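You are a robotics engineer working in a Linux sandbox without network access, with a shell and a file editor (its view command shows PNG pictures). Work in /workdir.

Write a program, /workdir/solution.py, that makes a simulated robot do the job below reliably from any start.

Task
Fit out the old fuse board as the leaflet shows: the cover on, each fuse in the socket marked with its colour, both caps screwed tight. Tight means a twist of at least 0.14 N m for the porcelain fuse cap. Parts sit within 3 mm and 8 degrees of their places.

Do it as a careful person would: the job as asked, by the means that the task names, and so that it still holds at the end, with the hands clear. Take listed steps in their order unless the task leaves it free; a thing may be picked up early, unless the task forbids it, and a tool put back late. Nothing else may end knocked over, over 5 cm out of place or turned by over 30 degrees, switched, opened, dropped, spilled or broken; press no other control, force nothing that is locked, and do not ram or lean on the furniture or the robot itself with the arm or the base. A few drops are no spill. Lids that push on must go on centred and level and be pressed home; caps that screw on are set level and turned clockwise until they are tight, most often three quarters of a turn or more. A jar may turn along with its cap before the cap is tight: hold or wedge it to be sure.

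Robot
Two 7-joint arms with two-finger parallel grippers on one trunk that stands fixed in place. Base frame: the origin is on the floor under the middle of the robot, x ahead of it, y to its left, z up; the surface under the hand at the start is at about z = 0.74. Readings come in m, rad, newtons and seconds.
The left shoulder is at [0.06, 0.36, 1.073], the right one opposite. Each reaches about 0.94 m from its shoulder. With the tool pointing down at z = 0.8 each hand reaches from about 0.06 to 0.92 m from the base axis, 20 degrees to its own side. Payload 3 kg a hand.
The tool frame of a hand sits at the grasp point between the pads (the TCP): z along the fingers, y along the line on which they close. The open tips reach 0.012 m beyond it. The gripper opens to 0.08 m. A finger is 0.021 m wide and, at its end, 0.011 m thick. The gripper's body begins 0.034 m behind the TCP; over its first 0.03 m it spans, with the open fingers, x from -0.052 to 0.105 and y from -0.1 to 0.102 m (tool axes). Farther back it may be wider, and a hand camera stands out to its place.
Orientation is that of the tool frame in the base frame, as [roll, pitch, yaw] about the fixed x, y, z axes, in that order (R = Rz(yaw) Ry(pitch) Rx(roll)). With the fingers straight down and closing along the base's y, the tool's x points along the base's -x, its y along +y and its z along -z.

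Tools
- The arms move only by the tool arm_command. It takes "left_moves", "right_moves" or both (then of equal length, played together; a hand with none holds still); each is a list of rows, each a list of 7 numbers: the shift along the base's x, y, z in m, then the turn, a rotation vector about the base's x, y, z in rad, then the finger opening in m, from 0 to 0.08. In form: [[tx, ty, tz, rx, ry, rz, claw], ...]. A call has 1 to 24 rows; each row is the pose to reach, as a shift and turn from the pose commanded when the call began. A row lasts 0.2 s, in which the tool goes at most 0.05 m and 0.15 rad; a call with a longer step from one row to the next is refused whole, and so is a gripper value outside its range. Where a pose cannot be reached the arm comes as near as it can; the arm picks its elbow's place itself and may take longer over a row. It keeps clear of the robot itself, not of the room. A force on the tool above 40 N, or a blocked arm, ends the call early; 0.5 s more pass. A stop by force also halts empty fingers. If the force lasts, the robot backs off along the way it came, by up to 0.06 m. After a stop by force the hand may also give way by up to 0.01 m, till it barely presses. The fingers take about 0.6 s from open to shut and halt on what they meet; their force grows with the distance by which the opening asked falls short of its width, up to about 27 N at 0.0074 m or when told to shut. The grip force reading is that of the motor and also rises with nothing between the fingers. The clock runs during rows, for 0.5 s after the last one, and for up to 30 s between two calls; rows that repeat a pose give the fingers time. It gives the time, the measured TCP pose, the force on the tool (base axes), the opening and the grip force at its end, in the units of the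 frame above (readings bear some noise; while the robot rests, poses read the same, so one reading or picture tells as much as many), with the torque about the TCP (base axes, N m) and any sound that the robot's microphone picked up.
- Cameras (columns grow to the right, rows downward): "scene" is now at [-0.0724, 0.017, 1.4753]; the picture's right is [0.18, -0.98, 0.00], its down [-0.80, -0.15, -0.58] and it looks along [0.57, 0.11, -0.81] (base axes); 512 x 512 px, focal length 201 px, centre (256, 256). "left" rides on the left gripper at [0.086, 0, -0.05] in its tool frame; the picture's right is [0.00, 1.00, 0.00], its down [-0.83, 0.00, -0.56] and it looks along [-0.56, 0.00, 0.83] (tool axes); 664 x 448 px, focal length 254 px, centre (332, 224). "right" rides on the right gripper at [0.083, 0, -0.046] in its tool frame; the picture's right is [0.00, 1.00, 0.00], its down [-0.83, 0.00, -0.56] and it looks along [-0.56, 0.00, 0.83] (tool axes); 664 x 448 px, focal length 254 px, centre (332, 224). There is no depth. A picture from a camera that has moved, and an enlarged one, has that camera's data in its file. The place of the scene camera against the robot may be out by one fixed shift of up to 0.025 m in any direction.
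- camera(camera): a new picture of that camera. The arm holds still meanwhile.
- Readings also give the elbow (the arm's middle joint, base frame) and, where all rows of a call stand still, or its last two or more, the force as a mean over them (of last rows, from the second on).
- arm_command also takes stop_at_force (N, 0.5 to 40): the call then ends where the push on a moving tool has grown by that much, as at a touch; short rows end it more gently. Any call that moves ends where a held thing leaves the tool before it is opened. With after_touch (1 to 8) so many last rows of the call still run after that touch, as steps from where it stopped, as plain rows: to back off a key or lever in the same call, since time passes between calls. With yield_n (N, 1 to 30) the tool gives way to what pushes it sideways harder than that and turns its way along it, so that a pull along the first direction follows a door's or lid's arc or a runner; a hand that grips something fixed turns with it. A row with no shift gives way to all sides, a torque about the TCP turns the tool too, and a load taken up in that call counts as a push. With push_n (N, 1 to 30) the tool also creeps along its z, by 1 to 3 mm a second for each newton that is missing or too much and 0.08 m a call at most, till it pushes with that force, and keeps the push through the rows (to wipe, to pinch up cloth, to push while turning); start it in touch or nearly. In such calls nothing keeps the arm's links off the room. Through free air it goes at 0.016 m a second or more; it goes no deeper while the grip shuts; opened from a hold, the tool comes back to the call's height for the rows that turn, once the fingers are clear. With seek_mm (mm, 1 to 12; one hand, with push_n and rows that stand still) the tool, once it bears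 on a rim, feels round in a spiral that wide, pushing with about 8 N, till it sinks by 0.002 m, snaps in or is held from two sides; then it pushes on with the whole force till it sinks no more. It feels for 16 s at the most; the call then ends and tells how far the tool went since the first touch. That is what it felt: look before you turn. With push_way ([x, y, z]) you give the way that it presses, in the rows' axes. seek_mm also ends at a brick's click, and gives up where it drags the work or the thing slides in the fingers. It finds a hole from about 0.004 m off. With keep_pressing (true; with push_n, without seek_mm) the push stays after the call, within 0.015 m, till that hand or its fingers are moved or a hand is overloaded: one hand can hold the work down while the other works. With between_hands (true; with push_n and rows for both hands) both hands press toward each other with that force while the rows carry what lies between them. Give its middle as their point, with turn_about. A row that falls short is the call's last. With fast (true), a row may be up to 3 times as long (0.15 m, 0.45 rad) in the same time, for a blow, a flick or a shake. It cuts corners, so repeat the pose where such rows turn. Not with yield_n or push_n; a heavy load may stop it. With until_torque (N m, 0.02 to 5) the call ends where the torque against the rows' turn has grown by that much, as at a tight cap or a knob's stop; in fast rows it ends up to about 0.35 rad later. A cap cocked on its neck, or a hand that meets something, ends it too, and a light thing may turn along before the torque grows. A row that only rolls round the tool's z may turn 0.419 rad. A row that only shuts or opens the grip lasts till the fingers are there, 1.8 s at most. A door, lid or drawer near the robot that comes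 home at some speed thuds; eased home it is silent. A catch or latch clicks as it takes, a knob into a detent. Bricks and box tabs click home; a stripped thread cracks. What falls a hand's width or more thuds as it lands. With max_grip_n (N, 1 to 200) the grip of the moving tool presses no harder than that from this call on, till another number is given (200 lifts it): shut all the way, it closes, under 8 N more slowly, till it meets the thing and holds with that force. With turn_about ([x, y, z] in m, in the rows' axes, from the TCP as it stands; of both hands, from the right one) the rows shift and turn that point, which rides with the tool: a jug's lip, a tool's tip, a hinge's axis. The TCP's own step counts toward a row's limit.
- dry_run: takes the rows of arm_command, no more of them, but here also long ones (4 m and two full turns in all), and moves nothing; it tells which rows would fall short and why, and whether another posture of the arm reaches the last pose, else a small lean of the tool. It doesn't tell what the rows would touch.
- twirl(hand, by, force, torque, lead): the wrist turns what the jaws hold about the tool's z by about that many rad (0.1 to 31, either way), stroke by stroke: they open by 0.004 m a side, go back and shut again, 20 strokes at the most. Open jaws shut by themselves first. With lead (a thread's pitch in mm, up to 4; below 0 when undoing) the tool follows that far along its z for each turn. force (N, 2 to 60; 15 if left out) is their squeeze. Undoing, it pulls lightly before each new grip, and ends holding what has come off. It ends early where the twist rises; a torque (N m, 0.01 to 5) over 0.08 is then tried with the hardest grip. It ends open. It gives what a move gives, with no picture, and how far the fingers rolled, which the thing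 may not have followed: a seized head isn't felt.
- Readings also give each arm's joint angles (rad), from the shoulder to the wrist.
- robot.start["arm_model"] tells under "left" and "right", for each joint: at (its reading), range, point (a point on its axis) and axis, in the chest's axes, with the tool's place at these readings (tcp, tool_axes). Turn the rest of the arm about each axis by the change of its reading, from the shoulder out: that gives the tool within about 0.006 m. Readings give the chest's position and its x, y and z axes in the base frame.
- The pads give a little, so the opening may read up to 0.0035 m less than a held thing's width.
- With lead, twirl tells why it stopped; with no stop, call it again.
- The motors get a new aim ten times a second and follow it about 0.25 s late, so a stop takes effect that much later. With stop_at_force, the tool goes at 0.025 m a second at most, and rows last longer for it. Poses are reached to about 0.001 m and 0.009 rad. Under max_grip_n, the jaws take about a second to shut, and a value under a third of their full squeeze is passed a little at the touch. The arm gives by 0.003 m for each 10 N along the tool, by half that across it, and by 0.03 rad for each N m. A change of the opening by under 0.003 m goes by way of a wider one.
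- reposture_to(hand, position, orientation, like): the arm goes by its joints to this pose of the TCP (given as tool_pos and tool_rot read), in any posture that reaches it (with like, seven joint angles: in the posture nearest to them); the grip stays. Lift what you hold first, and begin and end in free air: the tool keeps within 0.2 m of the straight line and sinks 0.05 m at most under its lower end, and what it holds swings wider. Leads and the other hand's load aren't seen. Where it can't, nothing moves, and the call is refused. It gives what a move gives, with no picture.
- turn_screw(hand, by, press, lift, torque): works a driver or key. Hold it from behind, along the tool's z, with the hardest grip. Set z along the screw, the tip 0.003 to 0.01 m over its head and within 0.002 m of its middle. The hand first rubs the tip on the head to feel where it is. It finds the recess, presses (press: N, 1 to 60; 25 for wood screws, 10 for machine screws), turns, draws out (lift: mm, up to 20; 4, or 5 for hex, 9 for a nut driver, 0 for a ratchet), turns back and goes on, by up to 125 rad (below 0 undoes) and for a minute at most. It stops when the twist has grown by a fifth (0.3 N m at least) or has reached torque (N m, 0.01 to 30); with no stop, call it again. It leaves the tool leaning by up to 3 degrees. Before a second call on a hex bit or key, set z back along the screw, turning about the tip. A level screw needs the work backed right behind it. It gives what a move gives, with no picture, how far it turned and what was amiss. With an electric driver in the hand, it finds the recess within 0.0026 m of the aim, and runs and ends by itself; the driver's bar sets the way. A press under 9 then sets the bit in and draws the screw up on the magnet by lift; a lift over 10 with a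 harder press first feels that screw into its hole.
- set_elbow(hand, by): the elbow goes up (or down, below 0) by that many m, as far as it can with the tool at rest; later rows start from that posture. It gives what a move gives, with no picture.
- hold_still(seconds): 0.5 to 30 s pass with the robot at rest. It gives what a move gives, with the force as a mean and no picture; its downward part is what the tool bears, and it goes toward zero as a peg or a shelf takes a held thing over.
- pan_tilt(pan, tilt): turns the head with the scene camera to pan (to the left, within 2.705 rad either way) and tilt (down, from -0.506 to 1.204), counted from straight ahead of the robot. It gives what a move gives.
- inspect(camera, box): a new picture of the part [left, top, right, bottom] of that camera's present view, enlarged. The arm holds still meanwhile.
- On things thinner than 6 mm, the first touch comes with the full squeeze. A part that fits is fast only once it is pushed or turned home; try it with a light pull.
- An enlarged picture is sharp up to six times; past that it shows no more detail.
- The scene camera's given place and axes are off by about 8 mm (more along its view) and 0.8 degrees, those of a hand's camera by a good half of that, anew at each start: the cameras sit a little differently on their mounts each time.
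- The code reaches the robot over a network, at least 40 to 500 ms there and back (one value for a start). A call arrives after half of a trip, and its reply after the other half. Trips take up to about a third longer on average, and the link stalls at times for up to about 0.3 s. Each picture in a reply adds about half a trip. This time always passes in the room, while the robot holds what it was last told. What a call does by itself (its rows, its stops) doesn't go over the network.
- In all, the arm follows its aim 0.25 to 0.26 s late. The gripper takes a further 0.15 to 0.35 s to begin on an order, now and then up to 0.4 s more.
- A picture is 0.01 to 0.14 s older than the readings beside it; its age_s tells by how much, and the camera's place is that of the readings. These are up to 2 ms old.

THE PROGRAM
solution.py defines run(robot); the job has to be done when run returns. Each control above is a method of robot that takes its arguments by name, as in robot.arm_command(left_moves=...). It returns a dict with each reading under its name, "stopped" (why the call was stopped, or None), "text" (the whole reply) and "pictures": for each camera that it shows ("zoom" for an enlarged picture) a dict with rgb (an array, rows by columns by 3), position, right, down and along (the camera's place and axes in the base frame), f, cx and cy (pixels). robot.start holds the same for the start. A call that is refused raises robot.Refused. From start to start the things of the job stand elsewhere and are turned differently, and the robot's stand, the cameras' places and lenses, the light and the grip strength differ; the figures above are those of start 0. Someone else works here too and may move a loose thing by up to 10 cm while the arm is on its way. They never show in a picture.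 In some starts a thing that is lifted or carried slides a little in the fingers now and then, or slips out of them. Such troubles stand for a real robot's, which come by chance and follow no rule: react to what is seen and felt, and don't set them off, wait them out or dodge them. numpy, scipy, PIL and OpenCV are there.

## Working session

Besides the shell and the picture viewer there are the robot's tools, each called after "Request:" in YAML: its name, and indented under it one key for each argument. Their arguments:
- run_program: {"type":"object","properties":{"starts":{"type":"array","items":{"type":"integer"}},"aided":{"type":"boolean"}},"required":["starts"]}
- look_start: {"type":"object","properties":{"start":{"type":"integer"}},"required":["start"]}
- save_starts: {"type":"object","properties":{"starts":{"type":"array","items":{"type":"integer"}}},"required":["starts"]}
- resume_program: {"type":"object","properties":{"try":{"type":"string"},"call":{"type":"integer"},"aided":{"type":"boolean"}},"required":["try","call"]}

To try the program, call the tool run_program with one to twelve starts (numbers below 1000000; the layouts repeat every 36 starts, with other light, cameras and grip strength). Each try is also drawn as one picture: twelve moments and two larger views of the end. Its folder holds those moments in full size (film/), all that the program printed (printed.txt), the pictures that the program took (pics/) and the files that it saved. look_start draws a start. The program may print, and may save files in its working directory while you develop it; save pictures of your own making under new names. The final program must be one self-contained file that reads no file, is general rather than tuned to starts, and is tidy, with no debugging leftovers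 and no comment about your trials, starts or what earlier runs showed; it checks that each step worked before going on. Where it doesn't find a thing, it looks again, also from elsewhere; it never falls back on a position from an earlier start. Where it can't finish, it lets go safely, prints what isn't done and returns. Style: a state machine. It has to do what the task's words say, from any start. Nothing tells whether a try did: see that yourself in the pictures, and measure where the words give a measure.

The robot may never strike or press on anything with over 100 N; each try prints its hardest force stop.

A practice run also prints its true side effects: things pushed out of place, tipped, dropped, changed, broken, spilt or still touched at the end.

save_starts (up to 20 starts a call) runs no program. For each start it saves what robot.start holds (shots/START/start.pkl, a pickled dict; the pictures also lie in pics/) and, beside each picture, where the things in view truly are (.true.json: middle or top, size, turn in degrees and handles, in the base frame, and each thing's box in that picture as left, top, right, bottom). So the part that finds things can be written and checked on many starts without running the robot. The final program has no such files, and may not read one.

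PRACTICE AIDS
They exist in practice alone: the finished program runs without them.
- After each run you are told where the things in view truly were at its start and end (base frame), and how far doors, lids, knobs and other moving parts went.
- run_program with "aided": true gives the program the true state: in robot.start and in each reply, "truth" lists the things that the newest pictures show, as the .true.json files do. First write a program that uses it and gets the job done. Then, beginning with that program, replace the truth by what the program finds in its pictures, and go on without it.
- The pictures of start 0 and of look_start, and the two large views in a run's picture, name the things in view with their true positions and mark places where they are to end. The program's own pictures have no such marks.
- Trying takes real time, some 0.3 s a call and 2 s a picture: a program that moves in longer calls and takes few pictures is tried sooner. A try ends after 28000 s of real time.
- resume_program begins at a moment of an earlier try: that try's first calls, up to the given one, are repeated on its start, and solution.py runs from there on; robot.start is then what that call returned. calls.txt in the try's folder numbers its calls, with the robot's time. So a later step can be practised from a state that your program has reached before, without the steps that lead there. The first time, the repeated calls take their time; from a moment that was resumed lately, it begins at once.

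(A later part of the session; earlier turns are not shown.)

```bash
cd /workdir && ls && wc -l src/* && cat build.sh && cat src/a_shapes.py src/b_vision.py
```

```text
bak
body.py
build.sh
crop.py
dbg.py
devlib.py
e1.py
e2.py
e3.py
e4.py
e5.py
e6.py
ed.py
geo1.py
geo2.py
geo3.py
inj.py
lay.py
lg.sh
m17r.npy
main.py
mont.py
ov.py
pics
plot6.py
runs
shapefit.py
shots
sim.py
slides.py
solution.py
src
start0
stat0.py
stat1.py
t1.py
t10.py
t11.py
t12.py
t13.py
t14.py
t15.py
t2.py
t3.py
t4.py
t5.py
t6.py
t7.py
t8.py
t9.py
tl.py
tr.py
  173 src/a_shapes.py
  207 src/b_vision.py
  118 src/c_detect.py
   78 src/d_scene.py
  207 src/e_arm.py
   82 src/f_plan.py
  466 src/g_job.py
 1331 total
#!/bin/bash
cd /workdir; cat src/[a-z]_*.py > main.py; if [ "$1" = clean ]; then cp main.py solution.py; else cat main.py dbg.py > solution.py; fi
"""Fit out the fuse board: the cover, the green fuse, the red fuse, then both caps.

Things are found with the hand cameras, by laying their known outlines on the pictures' edges. Each part is
looked at before it is gripped, measured in the fingers before it is put in, and looked at again in its place.
The job itself is the state machine Job at the end of this file.
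"""
from dataclasses import dataclass
from functools import cached_property
from itertools import chain, product

import cv2
import numpy as np
from scipy.spatial import cKDTree
from scipy.spatial.transform import Rotation

MM = 0.001
TABLE = 0.74
UP = np.array([0.0, 0.0, 1.0])
UPRIGHT = np.eye(4)


class Setback(Exception):
    """A step did not work out."""


# ---------------------------------------------------------------- poses (4 x 4 matrices)

def frame(shift=(0, 0, 0), turn=(0, 0, 0)):
    """The pose with this shift and rotation vector."""
    pose = np.eye(4)
    pose[:3, :3] = cv2.Rodrigues(np.array(turn, float))[0]
    pose[:3, 3] = shift
    return pose


def spin(angle):
    return frame(turn=angle * UP)


def raised(pose, by):
    return frame(by * UP) @ pose


def backed(pose, by):
    """A tool pose drawn back along its fingers."""
    return pose @ frame(-by * UP)


def inverse(pose):
    return np.linalg.inv(pose)


def apply(pose, points):
    return np.asarray(points) @ pose[:3, :3].T + pose[:3, 3]


def rotvec(pose):
    return Rotation.from_matrix(pose[:3, :3]).as_rotvec()


def unit(vectors):
    return vectors / (np.linalg.norm(vectors, axis=-1, keepdims=True) + 1e-12)


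def distance(one, other):
    return float(np.linalg.norm(one - other))


def wrap(angle):
    return (angle + np.pi) % (2 * np.pi) - np.pi


def swing(start, end):
    """The rotation vector that turns one direction into another by the shortest way."""
    normal = np.cross(start, end)
    return unit(normal) * np.arctan2(np.linalg.norm(normal), start @ end)


def pointing_down(at, yaw, tilt=0.0):
    """A tool pose. At yaw 0 the camera looks along +x; a positive tilt lifts the camera's side of the hand."""
    return frame(at, yaw * UP) @ frame(turn=(0, np.pi + tilt, 0))


# ---------------------------------------------------------------- shapes (mm, foot at z = 0)

def drum(material, *profile, at=(0, 0)):
    """A convex round piece, given by (radius, height) pairs."""
    angles = np.linspace(0, 2 * np.pi, 48, endpoint=False)
    circle = np.column_stack([np.cos(angles), np.sin(angles), 0 * angles])
    return material, np.vstack([circle * radius + (*at, z) for radius, z in profile]) * MM


def block(material, length, width, low, high, at=(0, 0), bevel=0):
    """A box with bevelled edges; points are spread over its top so that it can serve as an obstacle."""
    points = []
    for axis in range(3):
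        half = np.array([length, width, high - low]) / 2 - bevel * (np.arange(3) != axis)
        points += product(*((-h, h) for h in half))
    points += product(*(np.linspace(-h, h, int(h / 4) + 2) for h in half[:2]), [half[2]])
    return material, (np.array(points) + (*at, (low + high) / 2)) * MM


def fuse_shape(colour):
    return [drum("porcelain", (4.5, 6), (10.7, 12.4), (10.7, 19.6)),
            drum(colour, (10.75, 19.6), (10.75, 44.2)),
            drum("porcelain", (10.7, 44.2), (10.7, 45.7), (7, 50)),
            drum(colour, (4.6, 50.1))]


SOCKET_X, SOCKET_Y, LABEL_Y, SLAB_TOP, RIM_TOP = (-31, 31), 16, -38, 21, 62.2


def board_shape(labels=("green", "red"), covered=False):
    pieces = [block("slate", 200, 130, 1, SLAB_TOP, bevel=2.4)]
    pieces += [drum("brass", (4.1, 21), (2.5, 22.8), at=at) for at in product((-88, 88), (-53, 53))]
    if covered:
        pieces.append(block("brown", 122, 54, SLAB_TOP, 57, at=(0, SOCKET_Y), bevel=1.2))
    for x, colour in zip(SOCKET_X, labels):
        at = x, SOCKET_Y
        if not covered:
            pieces.append(drum("porcelain", (22, SLAB_TOP), (22, 41.4), (19, 50.3), at=at))
        pieces += [drum("porcelain", (19, 57 if covered else 50.3), (19, 61.2), (18, RIM_TOP), at=at),
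                   drum("hollow", (14.5, 62), at=at), block(colour, 42, 28, 20.9, 21.1, at=(x, LABEL_Y))]
    return pieces


SHAPES = {
    "board": board_shape(),
    "cover": [block("brown", 122, 54, 0, 36, bevel=1.2)] + [drum("dark", (20, 36.1), at=(x, 0)) for x in SOCKET_X],
    "green fuse": fuse_shape("green"),
    "red fuse": fuse_shape("red"),
    "cap": [drum("brass", (12.2, 0), (13.3, 2), (13.3, 13)), drum("porcelain", (17.1, 13), (17.2, 28.5), (15.1, 33)),
            drum("dark", (11, -0.1))],
    "stand": [block("wood", 144, 44, 0, 26, bevel=1), drum("blue", (10.7, 26), (10.7, 50.2)),
              drum("porcelain", (10.7, 50.2), (10.7, 51.7), (7, 56)), drum("blue", (4.6, 56.1))],
    "leaflet": [("porcelain", np.array([(96.5 * x, 212 * y, 265 * (1 - abs(x)))
                                        for x, y in product(np.linspace(-1, 1, 41), np.linspace(-1, 1, 31))]) * MM)],
}


@dataclass(eq=False)
class Thing:
    kind: str
    pose: np.ndarray
    score: float = 0.0
    shape: list = None
    hidden_below: float = -1.0

    def __post_init__(self):
        self.shape = self.shape or SHAPES[self.kind]

    @property
    def at(self):
        return self.pose[:3, 3]

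    @property
    def points(self):
        return apply(self.pose, np.vstack([points for _, points in self.shape]))

    @property
    def middle(self):
        return self.points.mean(0)

    @property
    def radius(self):
        return np.linalg.norm((self.points - self.middle)[:, :2], axis=1).max()


def stances(kind):
    """How a part can rest on the origin: upright; a round one also on its side (its head to +x) or on its head."""
    _, radius, length = Thing(kind, UPRIGHT).points.max(0)
    fallen = [frame((-length / 2, 0, radius), (0, np.pi / 2, 0)), frame((0, 0, length), (0, np.pi, 0))]
    return [UPRIGHT] if kind == "cover" else [UPRIGHT, *fallen]


# ---------------------------------------------------------------- seeing

# Range of (lightness, greenness, warmth) of each material, against the table's own.
MATERIALS = {
    "table": ((-1.0, 0.6), (-0.04, 0.05), (-0.08, 0.1)),
    "porcelain": ((-0.3, 1.2), (-0.14, -0.045), (-0.08, 0.14)),
    "slate": ((-1.6, -0.15), (-0.16, -0.055), (-0.22, 0.02)),
    "brown": ((-1.6, -0.15), (-0.28, -0.11), (0.06, 0.5)),
    "red": ((-1.0, 0.5), (-0.8, -0.22), (0.12, 0.8)),
    "green": ((-1.0, 0.4), (0.06, 0.6), (-0.3, 0.06)),
    "blue": ((-1.2, 0.3), (-0.3, -0.05), (-0.8, -0.2)),
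    "brass": ((-1.0, 0.7), (-0.08, 0.2), (0.15, 0.7)),
    "wood": ((-0.5, 0.7), (-0.11, 0.03), (0.17, 0.5)),
    "dark": ((-2.6, -0.6), (-0.14, 0.08), (-0.15, 0.2)),
    "hollow": ((-2.0, 0.2), (-0.14, 0.1), (-0.15, 0.4)),
}
COLOUR_STEP = np.array([0.3, 0.04, 0.08])
TYPICAL = {name: np.mean(ranges, axis=1) / COLOUR_STEP for name, ranges in MATERIALS.items()}
OPPONENT = np.array([[0.33, 0.33, 0.33], [-3.0, 6.0, -3.0], [1.5, 0.0, -1.5]])
MASKED = 255
# What the hand hides of its own camera's picture: (inner y, outer y, z) of pad and finger, and the palm's edge.
FINGER_SECTIONS = ((0, 0.013, 0.014), (0, 0.013, -0.011)), ((0.002, 0.015, -0.008), (0.004, 0.036, -0.07))
PALM_EDGE = 0.7


def colour_features(rgb):
    red, green, blue = np.moveaxis(np.log(np.maximum(rgb, 0) + 8), -1, 0)
    return np.stack([(red + green + blue) / 3, green - (red + blue) / 2, (red - blue) / 2], -1)


def sample(image, pixels, outside=0):
    """The image's values at (rows x columns x 2) pixel positions."""
    return cv2.remap(image, np.float32(pixels), None, cv2.INTER_LINEAR, borderValue=(outside,) * 3)


class View:
    """A hand camera's picture. mount, the correction of the camera's place, is shared by all its views."""

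    def __init__(self, picture, tool, opening, mount):
        self.rgb = picture["rgb"].astype(np.float32)
        self.focal = picture["f"]
        self.centre = np.array([picture["cx"], picture["cy"]]) - 0.5
        axes = Rotation.from_matrix(np.column_stack([picture[k] for k in ("right", "down", "along")]))
        self.given = frame(picture["position"], axes.as_rotvec())
        self.tool, self.mount = tool, mount
        self.maps = {}
        self.masked = np.zeros(self.rgb.shape[:2], np.uint8)
        self.masked[max(0, int(self.centre[1] + PALM_EDGE * self.focal)):] = 1
        for side, section in product((-1, 1), FINGER_SECTIONS):
            self.hide(apply(tool, [(x, side * (opening / 2 + y), z) for inner, outer, z in section
                                   for x, y in product((-0.012, 0.012), (inner, outer))]))

    @property
    def pose(self):
        return self.given @ frame(self.mount[:3], self.mount[3:])

    def project(self, points):
        pose = self.pose
        local = (points - pose[:3, 3]) @ pose[:3, :3]
        return self.centre + self.focal * local[..., :2] / np.maximum(local[..., 2:], 0.005)

    def hide(self, points):
        """Leave out of all searches what the picture shows between these points."""
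        cv2.fillConvexPoly(self.masked, cv2.convexHull(np.int32(self.project(points))), 1)

    def shows(self, points):
        """For each point: is it in the picture, and not hidden?"""
        return sample(1 - np.float32(self.masked), self.project(points))

    def covers(self, thing, point):
        """Does the thing's outline enclose this point in the picture?"""
        outline = cv2.convexHull(np.float32(self.project(thing.points)))
        return cv2.pointPolygonTest(outline, self.project(point).tolist(), False) > 0

    @cached_property
    def colours(self):
        """Colour features of each pixel against those of the table round it."""
        features = colour_features(cv2.GaussianBlur(self.rgb, (0, 0), 0.8))
        coarse = features[::4, ::4]
        table = (np.abs(coarse[..., 1] - 0.12) < 0.05) & (coarse[..., 0] > np.median(coarse[..., 0]) - 0.7)
        usual = np.median(coarse[table], axis=0) if table.any() else np.float32([4.8, 0.11, 0.04])
        weight = np.float32(table & (np.abs(coarse[..., 2] - usual[2]) < 0.12))
        local = cv2.GaussianBlur((coarse - usual) * weight[..., None], (0, 0), 9)
        local /= cv2.GaussianBlur(weight, (0, 0), 9)[..., None] + 0.03
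        return features - usual - cv2.resize(local, features.shape[1::-1])

    def map(self, material):
        """How well each pixel fits a material, from 0 to 1."""
        if material not in self.maps:
            low, high = np.float32(MATERIALS[material]).T
            miss = (np.clip(self.colours, low, high) - self.colours) / np.float32(COLOUR_STEP)
            self.maps[material] = np.exp(-8 * (miss ** 2).sum(-1))
        return self.maps[material] * (1 - self.masked)

    def outlines(self, thing):
        """The thing's pieces from back to front: material, and the outline in its own axes and in pixels."""
        eye = apply(inverse(thing.pose), self.pose[:3, 3])
        found = []
        for material, points in thing.shape:
            level = points[0, 2]
            if level == points[-1, 2] and (eye[2] - level) * level < 0:  # a flat piece on the far face
                continue
            pixels = self.project(apply(thing.pose, points))
            hull = cv2.convexHull(np.float32(pixels), returnPoints=False)[:, 0]
            order = abs(eye[2] - (points[0, 2] + points[-1, 2]) / 2), np.linalg.norm(eye - points[0])
            found.append((order, material, points[hull], pixels[hull]))
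        return [entry[1:] for entry in sorted(found, key=lambda entry: entry[0], reverse=True)]

    def draw(self, outlines):
        """An image of piece numbers; 0 is the background."""
        numbers = np.zeros(self.rgb.shape[:2], np.uint8)
        for number, (_, _, pixels) in enumerate(outlines, 1):
            cv2.fillConvexPoly(numbers, np.int32(np.clip(pixels, -3e4, 3e4) * 16), number, shift=4)
        numbers[self.masked > 0] = MASKED
        return numbers

    def edges(self, thing, reach, behind=None):
        """Search the picture across the thing's outlines, up to reach pixels to each side.

        Gives points of the thing, their normals in the picture, the pixels where their edges are, and how
        clear each edge is."""
        backdrop = self.outlines(behind) if behind else []
        outlines = backdrop + self.outlines(thing)
        numbers = self.draw(outlines)
        typical = np.array([TYPICAL[name] for name in ["table"] + [entry[0] for entry in outlines]])
        points, normals, owners = [], [], []
        for number, (_, corners, pixels) in enumerate(outlines[len(backdrop):], len(backdrop) + 1):
            sides = np.roll(pixels, -1, axis=0) - pixels
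            ends = np.r_[0, np.cumsum(np.linalg.norm(sides, axis=1))]
            marks = np.linspace(0, ends[-1], int(np.clip(ends[-1] / 4, 12, 90)), endpoint=False)
            side = np.minimum(np.searchsorted(ends, marks, "right"), len(sides)) - 1
            points.append(np.column_stack([np.interp(marks, ends, np.r_[c, c[0]]) for c in corners.T]))
            normals.append(unit(sides[side]) @ [[0, -1], [1, 0]])
            owners.append(np.full(len(marks), number))
        points, normals, owners = map(np.concatenate, (points, normals, owners))
        pixels = self.project(apply(thing.pose, points))
        across = pixels[:, None] + normals[:, None] * np.array([[-1.5], [2.0], [-reach - 3], [reach + 3]])
        beside = cv2.remap(numbers, np.float32(across), None, cv2.INTER_NEAREST, borderValue=MASKED)
        keep = (beside[:, 0] == owners) & (beside[:, 1] < owners) & (beside[:, 2:] != MASKED).all(1)
        contrast = typical[owners] - typical[beside[:, 1] * keep]
        keep &= (np.linalg.norm(contrast, axis=1) > 1) & (points[:, 2] > thing.hidden_below)
        points, normals, pixels, contrast = points[keep], normals[keep], pixels[keep], unit(contrast[keep])
        if not keep.any():
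            return points, normals, pixels, np.zeros(0)

        steps = np.arange(-reach - 3, reach + 4)
        line = pixels[:, None] + normals[:, None] * steps[:, None]
        aside = normals[:, None, ::-1] * (1, -1)
        profile = sum(sample(self.rgb, line + k * aside) for k in (-1, 0, 1)) / 3
        features = colour_features(profile) / COLOUR_STEP
        drop = features[:, 1:-5] + features[:, 2:-4] - features[:, 4:-2] - features[:, 5:-1]
        response = np.einsum("nkc,nc->nk", drop, contrast) / 2
        best = np.argmax(response * (1 - 0.4 * (steps[3:-3] / reach) ** 2), axis=1)
        rows = np.arange(len(best))
        window = profile[rows[:, None], best[:, None] + np.arange(7)] @ OPPONENT.T
        inner, outer = window[:, :2].mean(1), window[:, -2:].mean(1)
        share = np.einsum("nkc,nc->nk", window[:, 1:-1] - outer[:, None], inner - outer)
        share /= ((inner - outer) ** 2).sum(1, keepdims=True) + 1e-6
        offset = steps[3:-3][best] + np.clip(share.sum(1) - 2.5, -1.5, 1.5)
        return points, normals, pixels + normals * offset[:, None], np.clip(response[rows, best] - 0.4, 0, 1)


def fit(thing, views, slack, start_within, axes=UPRIGHT, behind=None, mount_slack=np.zeros(6)):
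    """Move a thing until its outlines lie on the pictures' edges, and score the match.

    slack is how far it may stray along and about the axes (0: not at all); behind is a thing that it is seen
    against. With mount_slack the camera's mount is fitted as well."""
    slack = np.r_[slack, mount_slack]
    free = slack > 0
    mount, first_mount, first = views[0].mount, views[0].mount.copy(), thing.pose
    pivot = frame(thing.middle, rotvec(axes))
    change = np.zeros(12)

    def settle(values):
        change[free] = values * slack[free]
        thing.pose = pivot @ frame(change[:3], change[3:6]) @ inverse(pivot) @ first
        mount[:] = first_mount + change[6:]

    def misses():
        return np.concatenate([((view.project(apply(thing.pose, points)) - seen) * normals).sum(1)
                               for view, (points, normals, seen, _) in zip(views, found)])

    values = np.zeros(free.sum())
    scales = np.array([view.focal / distance(view.pose[:3, 3], pivot[:3, 3]) for view in views])
    for within in np.maximum(start_within * np.array([1, 0.6, 0.3, 0.15, 0]), 0.0006):
        reaches = np.int32(np.clip(within * scales, 2, 30))
        found = [view.edges(thing, reach, behind) for view, reach in zip(views, reaches)]
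        clear = np.concatenate([entry[3] for entry in found])
        if clear.sum() < 8:
            thing.score = 0.0
            return thing
        spread = np.concatenate([np.full(len(entry[3]), 0.3 * reach) for entry, reach in zip(found, reaches)])
        miss = misses()
        slopes = []
        for nudge in np.eye(len(values)) * 0.01:
            settle(values + nudge)
            slopes.append((misses() - miss) / 0.01)
        slopes, step = np.array(slopes), np.zeros(len(values))
        for _ in range(6):
            weight = 0.2 * clear / (spread ** 2 + (miss + step @ slopes) ** 2)
            step = -np.linalg.solve(slopes * weight @ slopes.T + np.eye(len(values)), slopes @ (weight * miss) + values)
        values += step
        settle(values)
    thing.score = float(np.mean(clear * (np.abs(misses()) < np.maximum(1.3, 2.5 * spread - 1))))
    return thing
```

```bash
cd /workdir && cat src/c_detect.py src/d_scene.py
```

```text
# For each kind: its telling material, the height and the radius of that patch, and the turns to try.
CUES = {
    "board": ("slate", 0.02, 0.09, np.arange(0, 360, 10)),
    "cover": ("brown", 0.025, 0.055, np.arange(0, 180, 10)),
    "stand": ("blue", 0.04, 0.016, np.arange(0, 180, 10)),
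    "green fuse": ("green", 0.034, 0.014, [0]),
    "red fuse": ("red", 0.034, 0.014, [0]),
    "cap": ("porcelain", 0.026, 0.017, [0]),
}
LEVELS = {"table": TABLE, "slate": TABLE + SLAB_TOP * MM}
CELL = 0.003
GRID = np.stack(np.meshgrid(np.arange(0.1, 1.15, CELL), np.arange(-0.9, 0.65, CELL), [0.0]), -1)[:, :, 0]
DISC = np.array([spot for spot in product(np.linspace(-1, 1, 29), repeat=2) if np.hypot(*spot) <= 1])
ON_TABLE = np.array([0.01, 0.01, 0.004, 0, 0, 0.2])


def patches(view, material, height, radius, ground):
    """Where at this height patches of a material stand out from the ground's, the clearest first."""
    pixels = view.project(GRID + height * UP)
    narrow, wide = ((int(factor * radius / CELL) | 1,) * 2 for factor in (1.7, 5))
    plan = sample(view.map(material), pixels)
    patch = cv2.blur(cv2.blur(plan, narrow), narrow) - 0.7 * cv2.blur(plan, wide)
    strength = patch * cv2.blur(sample(view.map(ground), pixels), wide) ** 2
    peaks = (patch == cv2.dilate(patch, np.ones(narrow))) & (strength > 0.005)
    return GRID[peaks][np.argsort(-strength[peaks])]


def best_by_colour(view, kind, poses, spread, ground):
    """Of these poses, each also shifted by up to spread, the one that the picture's colours suit best."""
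    nudges = np.array(list(product(np.linspace(-spread, spread, 9), repeat=2))) @ np.eye(2, 3)
    outline = view.project(Thing(kind, poses[0]).points)
    probes = outline.mean(0) + 1.2 * np.linalg.norm(outline - outline.mean(0), axis=1).max() * DISC
    shifts = view.project(poses[0][:3, 3] + nudges) - view.project(poses[0][:3, 3])
    seen = {name: sample(view.map(name), probes[:, None] + shifts) * (2 if name in ("red", "green") else 1)
            for name in {ground} | {material for material, _ in SHAPES[kind]}}
    matches = []
    for pose in poses:
        outlines = view.outlines(Thing(kind, pose))
        numbers = cv2.remap(view.draw(outlines), np.float32(probes[None]), None, cv2.INTER_NEAREST)[0]
        materials = [ground] + [entry[0] for entry in outlines]
        matches.append(sum(seen[name][numbers == number].sum(0) for number, name in enumerate(materials)))
    pose, nudge = np.unravel_index(np.argmax(matches), np.shape(matches))
    return Thing(kind, frame(nudges[nudge]) @ poses[pose])


def share_in_view(view, thing):
    return float(view.shows(thing.points[None]).mean())


def bare_share(view, thing, shrink):
    """How much of the thing's shrunken outline the picture shows as bare table."""
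    points = thing.middle + shrink * (thing.points - thing.middle)
    return float(sample(view.map("table"), view.project(points[None])).mean())


def detect(view, kind, stance=UPRIGHT, ground="table"):
    """The things of one kind that a picture shows resting on the table or on the board's slab, the surest first."""
    material, height, radius, turns = CUES[kind]
    places = 3 if len(turns) > 1 else 6
    if abs(stance[2, 2]) < 0.5:
        turns = np.arange(0, 360, 15)
    stance = raised(stance, LEVELS[ground])
    cue = apply(stance, height * UP)
    slack = ON_TABLE * (1, 1, 1, 1, 1, len(turns) > 1)
    found = []
    for place in patches(view, material, cue[2], radius, ground)[:places]:
        poses = [frame(place, np.radians(turn) * UP) @ frame(cue * (-1, -1, 0)) @ stance for turn in turns]
        thing = best_by_colour(view, kind, poses, 0.01 + 0.3 * radius, ground)
        if share_in_view(view, thing) > 0.6:
            fit(thing, [view], slack, 0.005 + 0.1 * radius)
            sight = thing.at - view.pose[:3, 3]
            thing.pose = frame(sight * (stance[2, 3] - thing.at[2]) / sight[2]) @ thing.pose
            found.append(thing)
    return sorted(found, key=lambda thing: -thing.score)


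def survey_maps(views):
    """Two maps of the table, 1 where it is bare, -1 where not, 0 where unseen: by the pictures' mean, and by any."""
    points = GRID + TABLE * UP
    bare = np.array([sample(view.map("table"), view.project(points)) for view in views])
    seen = np.array([view.shows(points) for view in views])
    return (2 * bare - seen).sum(0) / np.maximum(seen.sum(0), 1), 2 * bare.max(0) - seen.max(0)


def cells(points):
    return (points[..., :2] - GRID[0, 0, :2]) / CELL


def find_leaflets(views, plans, in_front):
    """The leaflets that face a point, found by the notch of their width that they leave in the bare table."""
    step = 0.005
    span = np.arange(-140, 141) * step
    patch = np.stack(np.meshgrid(span + 0.55, span, [0.0]), -1)[:, :, 0]
    depth, side = np.meshgrid(np.arange(-12, 13) * step, np.abs(np.arange(-50, 51)) * step)
    edge = np.float32(-np.sign(depth) * (np.abs(depth) < 0.027) * (side < 0.208))
    ends = np.float32((depth > 0) * (side > 0.213) * (side < 0.242))
    found = []
    for angle in np.radians(np.arange(-90, 91, 2)):
        points = apply(spin(angle), patch)
        edge_fit, ends_fit = (cv2.filter2D(sample(plan, cells(points)), -1, kernel / np.abs(kernel).sum())
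                              for plan, kernel in zip(plans, (edge, ends)))
        score = (edge_fit + 0.3 * ends_fit) * (edge_fit > 0.55) * (ends_fit > 0.2)
        score *= patch[..., 0] > apply(spin(-angle), in_front)[0] + 0.05
        peaks = (score == cv2.dilate(score, np.ones((41, 41)))) & (score > 0.75)
        found += [Thing("leaflet", frame(foot + TABLE * UP, angle * UP) @ frame((0.0965, 0, 0)), value)
                  for foot, value in zip(points[peaks], score[peaks])]
    return apart([leaflet for leaflet in found if all(bare_share(view, leaflet, 0.9) < 0.2 for view in views)], 0.4)


def apart(things, gap):
    """The things without those that lie near a surer one."""
    kept = []
    for thing in sorted(things, key=lambda thing: -thing.score):
        if all(distance(thing.middle[:2], other.middle[:2]) > gap for other in kept):
            kept.append(thing)
    return kept


# ---------------------------------------------------------------- what stands on the table

GLIMPSED, FAINT, SURE = 0.25, 0.4, 0.6  # match scores: enough at close range, worth a closer look, beyond doubt
FLAT = np.array([0.01, 0.01, 0, 0, 0, 0.1])
LOOSE_KINDS = "cover", "green fuse", "red fuse", "cap", "stand"


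class Scene:
    """The board with what is fitted to it, the leaflets, and the loose things."""

    def __init__(self, board):
        self.board = board
        self.labels = "green", "red"
        self.fitted = {}
        self.leaflets, self.loose = [], []
        self.bare = np.zeros(GRID.shape[:2], np.float32)

    def survey(self, views):
        """Take stock from whole pictures of the board's surroundings."""
        spots = apply(self.board.pose, np.array([[(x + shift, LABEL_Y, SLAB_TOP) for x in SOCKET_X]
                                                 for shift in (-18, 18)]) * MM)
        greenness = sum(sample(view.map("green") - view.map("red"), view.project(spots)).sum(0) for view in views)
        self.labels = ("green", "red") if greenness[0] > greenness[1] else ("red", "green")
        self.reshape_board()
        plans = survey_maps(views)
        self.bare = plans[0]
        self.leaflets = find_leaflets(views, plans, self.board.at)
        for view in views:
            self.note(view)

    def note(self, view):
        """Bring the loose things up to date with a whole picture."""
        self.loose = [thing for thing in self.loose if bare_share(view, thing, 0.5) < 0.75]
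        for kind in LOOSE_KINDS:
            for thing in detect(view, kind):
                if thing.score > FAINT and not any(view.covers(big, thing.at) for big in [self.board, *self.leaflets]):
                    if thing.score > SURE:
                        self.loose = [old for old in self.loose if old.kind != kind or distance(old.at, thing.at) > 0.02]
                    self.loose.append(thing)
        self.loose = apart(self.loose, 0.02)

    def follow_board(self, *views):
        """Fit the board anew, wherever in the pictures it now is; tells whether it was found."""
        nearby = (frame((x, y, 0)) @ self.board.pose for x, y in product((0, -0.014, 0.014), repeat=2))
        for poses in (lambda: nearby, lambda: [board.pose for board in detect(views[-1], "board")]):
            for pose in poses():
                board = fit(Thing("board", pose, shape=self.board.shape), views, FLAT, 0.008)
                if board.score > SURE:
                    self.board = board
                    return True
        return False

    def place_on_board(self, label, height):
        """The pose over the socket with this label, or between both sockets for None."""
        x = SOCKET_X[self.labels.index(label)] if label else 0
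        return self.board.pose @ frame((x * MM, SOCKET_Y * MM, height))

    def reshape_board(self):
        """Let the board's shape include the parts on it."""
        self.board.shape = board_shape(self.labels, covered=None in self.fitted)
        for label in set(self.fitted) - {None}:
            kind = self.fitted[label]
            seat = inverse(self.board.pose) @ self.place_on_board(label, PARTS[kind].seat)
            pieces = [(material, apply(seat, points)) for material, points in SHAPES[kind]]
            self.board.shape += [(material, np.maximum(points, (-1, -1, RIM_TOP * MM)))
                                 for material, points in pieces if points[:, 2].max() > RIM_TOP * MM]

    def obstacles(self, but=None):
        return np.vstack([thing.points for thing in [self.board, *self.leaflets, *self.loose] if thing is not but])

    def free_spots(self, radius, but=None):
        """Places on the table with nothing within this radius, the nearest to the board first."""
        size = int(2 * (radius + 0.01) / CELL) | 1
        spots = GRID[::10, ::10][cv2.blur(self.bare, (size, size))[::10, ::10] > 0.85] + TABLE * UP
        spots = spots[cKDTree(self.obstacles(but)[:, :2]).query(spots[:, :2])[0] > radius + 0.02]
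        return sorted(spots, key=lambda spot: distance(spot, self.board.at))
```

```bash
cd /workdir && cat src/e_arm.py src/f_plan.py
```

```text
# ---------------------------------------------------------------- moving

ROW_SHIFT, ROW_TURN, MAX_ROWS = 0.045, 0.14, 24
TOUCH, STEP = 4, 0.004  # the force that counts as a touch, and the length of a careful step
OVER_ALL = 1.05  # a height of the TCP at which the hand clears the leaflets
# The hand as boxes (low and high corner, tool axes, y >= 0); the fingers' y counts from the pad's face.
FINGER_BOXES = np.array([[(-11, 0, -9), (11, 12, 12)], [(-11, 2, -34), (11, 25, -9)]]) * MM
BODY_BOXES = np.array([[(-31, 0, -105), (31, 103, -34)], [(-53, 0, -90), (0, 22, -38)],
                       [(0, 0, -80), (106, 22, -34)], [(-52, 0, -270), (52, 52, -105)]]) * MM


def step_between(start, end):
    return np.r_[end[:3, 3] - start[:3, 3], rotvec(end @ inverse(start))]


def lowest(pose, boxes):
    """The height of these boxes' lowest corner over the TCP."""
    up = np.array([pose[2, 0], -abs(pose[2, 1]), pose[2, 2]])
    return (boxes.mean(1) @ up - np.ptp(boxes, axis=1) / 2 @ np.abs(up)).min()


class Arm:
    """One arm with its hand and camera. readings, the robot's latest, is shared with the other arm."""

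    def __init__(self, robot, side, readings):
        self.robot, self.side, self.readings = robot, side, readings
        model = robot.start["arm_model"][side]
        self.shoulder = np.add(readings["chest position"], np.array(model["point"][0]) @ readings["chest axes"])
        self.mirror = np.sign(np.dot(model["axis"][6], model["tool_axes"][2]))  # the arms are mirror images
        low, high = model["range"][6]
        self.mid_roll, self.half_roll = -self.mirror * (low + high) / 2, (high - low) / 2
        self.resting = pointing_down(self.shoulder + (0.17, 0.19 * np.sign(self.shoulder[1]), 0.03), 0.0)
        self.opening = 0.08
        self.mount = np.zeros(6)
        self.calibrated = False
        self.first_view = View(robot.start["pictures"][side], self.pose, self.gap, self.mount)
        self.camera = inverse(self.pose) @ self.first_view.given

    @property
    def pose(self):
        turn = Rotation.from_euler("xyz", self.readings[f"{self.side}_tool_rot"])
        return frame(self.readings[f"{self.side}_tool_pos"], turn.as_rotvec())

    @property
    def gap(self):
        return self.readings[f"{self.side}_opening"]

    @property
    def twist(self):
        return self.readings[f"{self.side}_ft_torque"][2]

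    @property
    def height(self):
        return self.pose[2, 3]

    @property
    def roll(self):
        return self.split(self.pose)[6]

    # -- what the arm can reach, and what it would touch

    def bearing(self, point):
        return np.arctan2(point[1] - self.shoulder[1], point[0] - self.shoulder[0])

    def split(self, pose):
        """A tool pose as bearing and distance from the shoulder, height, lean, and roll from mid range."""
        at, lean = pose[:3, 3], swing(-UP, pose[:3, 2])
        ahead = -(frame(turn=-lean) @ pose)[:3, 0]
        roll = wrap(np.arctan2(ahead[1], ahead[0]) - self.bearing(at) - self.mid_roll)
        return np.r_[self.bearing(at), distance(at[:2], self.shoulder[:2]), at[2], lean, roll]

    def join(self, values):
        bearing, out, height, *lean, roll = values
        at = *(self.shoulder[:2] + out * np.array([np.cos(bearing), np.sin(bearing)])), height
        return frame(at, lean) @ pointing_down((0, 0, 0), bearing + self.mid_roll + roll)

    def wrist(self, pose):
        along = pose[:3, 2]
        flange = pose[:3, 3] - 0.207 * along
        out = flange - self.shoulder
        return flange - 0.088 * unit(out - (out @ along) * along)

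    def overreach(self, pose):
        """By how much the pose is too far from the shoulder, and too near (scaled down, for wider margins)."""
        wrist = self.wrist(pose) - self.shoulder
        length = np.linalg.norm(wrist)
        return length - 0.711, 0.4 * max(0.185 - length, 0.13 - np.linalg.norm(wrist[:2]))

    def within_reach(self, pose):
        """The pose, moved level to or from the shoulder as far as the arm asks."""
        outward = unit((pose[:3, 3] - self.shoulder) * (1, 1, 0))
        for _ in range(60):
            far, near = self.overreach(pose)
            if max(far, near) < -0.02:
                break
            pose = frame(0.01 * np.sign(near - far) * outward) @ pose
        return pose

    def clearance(self, pose, points, opening=None, load=None):
        """The least distance of hand and forearm from these points; below 0 if they would touch the table.

        The fingers count if their opening is given, and so does a load (its points in the tool's axes)."""
        boxes = BODY_BOXES if opening is None else np.vstack([BODY_BOXES, FINGER_BOXES + (0, opening / 2, 0)])
        if pose[2, 3] + lowest(pose, boxes) < TABLE + 0.002:
            return -1.0
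        if load is not None:
            boxes = np.vstack([boxes, [(load.min(0), load.max(0))]])
        points = points[((points - pose[:3, 3]) ** 2).sum(1) < 0.16]
        local = apply(inverse(pose), points)
        local[:, 1] = np.abs(local[:, 1])
        outside = np.maximum(np.abs(local[:, None] - boxes.mean(1)) - np.ptp(boxes, axis=1) / 2, 0)
        wrist = self.wrist(pose)
        forearm = wrist + np.outer((0, 0.1, 0.2), unit(self.shoulder - wrist))
        return min(np.sqrt((outside ** 2).sum(-1).min(initial=1)),
                   np.sqrt(((points[:, None] - forearm) ** 2).sum(-1).min(initial=1)) - 0.085)

    def path(self, poses, step):
        """Close poses from the first of these through the others, round the shoulder and within the wrist's range."""
        found = []
        for start, end in zip(map(self.split, poses), map(self.split, poses[1:])):
            length = np.linalg.norm((end - start) * (max(start[1], end[1]), 1, 1, 0.25, 0.25, 0.25, 0.25))
            found += map(self.join, np.linspace(start, end, int(length / step) + 2)[1:])
        return found

    def viewpoint(self, target, roll=0.0):
        """A tool pose over all things from which the camera faces the target, or as nearly as the arm can."""
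        poses = []
        for tilt in (-0.2, 0.0, 0.2, 0.4):
            pose = pointing_down((0, 0, OVER_ALL), self.bearing(target) + roll, tilt)
            camera = pose @ self.camera
            seen = camera[:3, 3] + camera[:3, 2] * (target[2] - camera[2, 3]) / camera[2, 2]
            poses.append(frame(target - seen) @ pose)
        return self.within_reach(min(poses, key=lambda pose: max(*self.overreach(pose), -0.03)))

    # -- commands

    def call(self, control, **arguments):
        reply = getattr(self.robot, control)(**arguments)
        self.readings.update(reply)
        return reply

    def rows(self, rows, **options):
        """Play rows of shift and turn; tells whether the call was stopped."""
        moves = [[*map(float, row), float(self.opening)] for row in rows]
        return bool(self.call("arm_command", **{f"{self.side}_moves": moves}, **options)["stopped"])

    def go(self, *poses, pace=1.0, **options):
        """Move through these poses; tells whether the move was stopped or fell short."""
        ahead = self.path([self.pose, *poses], 0.005)
        while ahead:
            start, rows = self.pose, [np.zeros(6)]
            steps = [step_between(start, pose) for pose in ahead]
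            for done, step in enumerate(steps, 1):
                following = (steps[done] if done < len(steps) else np.inf) - rows[-1]
                if np.linalg.norm(following[:3]) > ROW_SHIFT * pace or np.linalg.norm(following[3:]) > ROW_TURN:
                    rows.append(step)
                    if len(rows) > MAX_ROWS or np.linalg.norm(step[3:]) > 2.9:
                        break
            if self.rows(rows[1:], **options) or self.way_to(ahead[done - 1]) is None:
                return True
            ahead = ahead[done:]
        return False

    def way_to(self, pose):
        """The shift and turn to a pose that the tool should be at or near; None if it is not."""
        step = step_between(self.pose, pose)
        return step if np.linalg.norm(step[:3]) < 0.015 and np.linalg.norm(step[3:]) < 0.12 else None

    def creep(self, pose, share=1.0, down=0.0):
        """Go slowly this share of the way to a near pose, and down; tells whether something was touched."""
        step = self.way_to(pose)
        if step is None:
            raise Setback("the arm fell short of its pose")
        step = share * step - (0, 0, down, 0, 0, 0)
        count = int(np.linalg.norm(step[:3]) / 0.0015) + 1
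        return self.rows(np.linspace(0 * step, step, count + 1)[1:], stop_at_force=TOUCH)

    def sink(self, pose, height):
        """Come down on a pose from this height over it, until a touch. Poses scatter, so misses count by half."""
        heights, step = np.linspace(height, 0, int(height / (2 * STEP)) + 1, endpoint=False, retstep=True)
        if not self.go(raised(pose, height), stop_at_force=TOUCH):
            any(self.creep(raised(pose, left), 0.5, -step) for left in heights)

    def screw(self, angle, step, lead=0.0, **options):
        """Turn clockwise (back, below 0) in rows of this step, sinking by lead per turn; tells whether stopped."""
        angles = np.linspace(0, angle, int(np.ceil(abs(angle) / step)) + 1)[1:]
        return self.rows([(0, 0, -lead * a / (2 * np.pi), 0, 0, -a) for a in angles], **options)

    def grip(self, opening):
        self.opening = opening
        self.rows([np.zeros(6)])

    def look(self, zoom_on=None):
        """A new picture: the whole view, or enlarged so that it just holds these points."""
        if zoom_on is None:
            picture = self.robot.camera(camera=self.side)["pictures"][self.side]
        else:
            whole = self.first_view
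            pixels = whole.project(apply(whole.tool @ inverse(self.pose), zoom_on))
            size = np.array(whole.rgb.shape[1::-1])
            half = size / 2 * np.clip((np.ptp(pixels, axis=0) / size).max() * 1.2, 0.25, 1)
            middle = np.clip((pixels.min(0) + pixels.max(0)) / 2, half, size - half)
            box = [int(value) for value in (*(middle - half), *(middle + half))]
            picture = self.robot.inspect(camera=self.side, box=box)["pictures"]["zoom"]
        return View(picture, self.pose, self.gap, self.mount)


# ---------------------------------------------------------------- the parts and how to hold them

@dataclass(frozen=True)
class Part:
    width: float  # between the pads
    tips: float  # height of the finger tips over its foot, to carry it
    tips_home: float  # the same, to press or screw it home
    seat: float  # height of its foot over the table when it is home
    entry: float  # height of its foot over the seat where it first comes near the board's parts
    spins: int  # how many turns about its axis are tried; each leaves it looking the same
    likeness: float = SURE  # the least match score, seen from close by


FUSE = Part(0.0215, 0.024, 0.035, 0.029, 0.034, 24)
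PARTS = {"cover": Part(0.054, 0.007, 0.014, 0.021, 0.042, 2, FAINT), "green fuse": FUSE, "red fuse": FUSE,
         "cap": Part(0.034, 0.007, 0.013, 0.0525, 0.027, 24)}
THREAD_DEPTH, THREAD_PITCH, TIGHT_TWIST = 0.0085, 0.0036, 0.19
MID_STROKE, STROKE = 1.15, 2.5  # the wrist screws in the part of its range that keeps the camera off the trunk
HOVER, SPARE_OPENING, ROOMY, LONGEST_SLIDE = 0.06, 0.014, 0.025, 0.025


@dataclass(eq=False)
class Grip:
    hold: np.ndarray  # the tool's pose in the part's axes
    width: float
    cost: float
    fits: bool = True  # False: the fingers are where the board will be

    @property
    def opening(self):
        return self.width + SPARE_OPENING


@dataclass(eq=False)
class Plan:
    cost: float
    arm: Arm
    part: Thing
    grip: Grip
    pick: np.ndarray
    spot: np.ndarray  # where the part is to be put down on the way; None if it goes straight to the board
    setbacks: int = 0  # since the part was gripped


def holding_at(tips, tilt=0.0, offset=0.0, yaw=0.0):
    """A hold that has the lowest corner of the fingers at this height over the part's foot."""
    hold = spin(yaw) @ pointing_down((offset, 0, 0), 0, tilt)
    return raised(hold, tips - lowest(hold, FINGER_BOXES))


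def grips(kind):
    """The ways to hold a part."""
    part = PARTS[kind]
    tilts = 0, 0.2, -0.2, 0.3, -0.3, 0.4, -0.4, 0.5, -0.5, 0.6, 0.75
    offsets = (0, 0.025, -0.025, 0.045, -0.045) if kind == "cover" else (0,)
    room = 0.015 * (kind == "cover")  # a tilted palm must stay over its long top
    found = [Grip(holding_at(part.tips + room * abs(tilt), tilt, offset), part.width, 1.5 * abs(tilt) + 10 * abs(offset))
             for tilt, offset in product(tilts, offsets)]
    if kind == "cover":  # through the holes: by the bridge between them, or by an end
        found += [Grip(frame((along, 0, 0)) @ holding_at(0.019, tilt, 0, np.pi / 2), width, cost + abs(tilt), False)
                  for tilt in tilts for along, width, cost in ((0, 0.0225, 1), (0.056, 0.011, 1.4), (-0.056, 0.011, 1.4))]
        found.append(Grip(holding_at(0.023, 0.8, 0.005, np.pi / 2), 0.0225, 2, False))
    return found


def best_pose(arm, kind, where, hold, obstacles, opening=None):
    """The cost of the best tool pose that holds a part standing there, and that pose."""
    best, roll_now = (np.inf, None), arm.roll
    for angle in np.linspace(0, 2 * np.pi, PARTS[kind].spins, endpoint=False):
        pose = where @ spin(angle) @ hold
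        roll = arm.split(pose)[6]
        strain = max(*arm.overreach(pose), *arm.overreach(raised(pose, 0.04)))
        cost = 0.06 * abs(roll) + 0.03 * abs(roll - roll_now) + 25 * max(0, strain + 0.015)
        cost += 3 * max(0, 0.22 - distance((pose @ arm.camera)[:2, 3], arm.shoulder[:2]))
        if cost < best[0] and strain < 0 and abs(roll) < arm.half_roll - 0.3:
            gap = min(arm.clearance(backed(pose, back), obstacles, opening) for back in (0, HOVER / 2, HOVER))
            cost += max(0, 1 - gap / ROOMY)
            if gap > 0.003 and cost < best[0]:
                best = cost, pose
    return best
```

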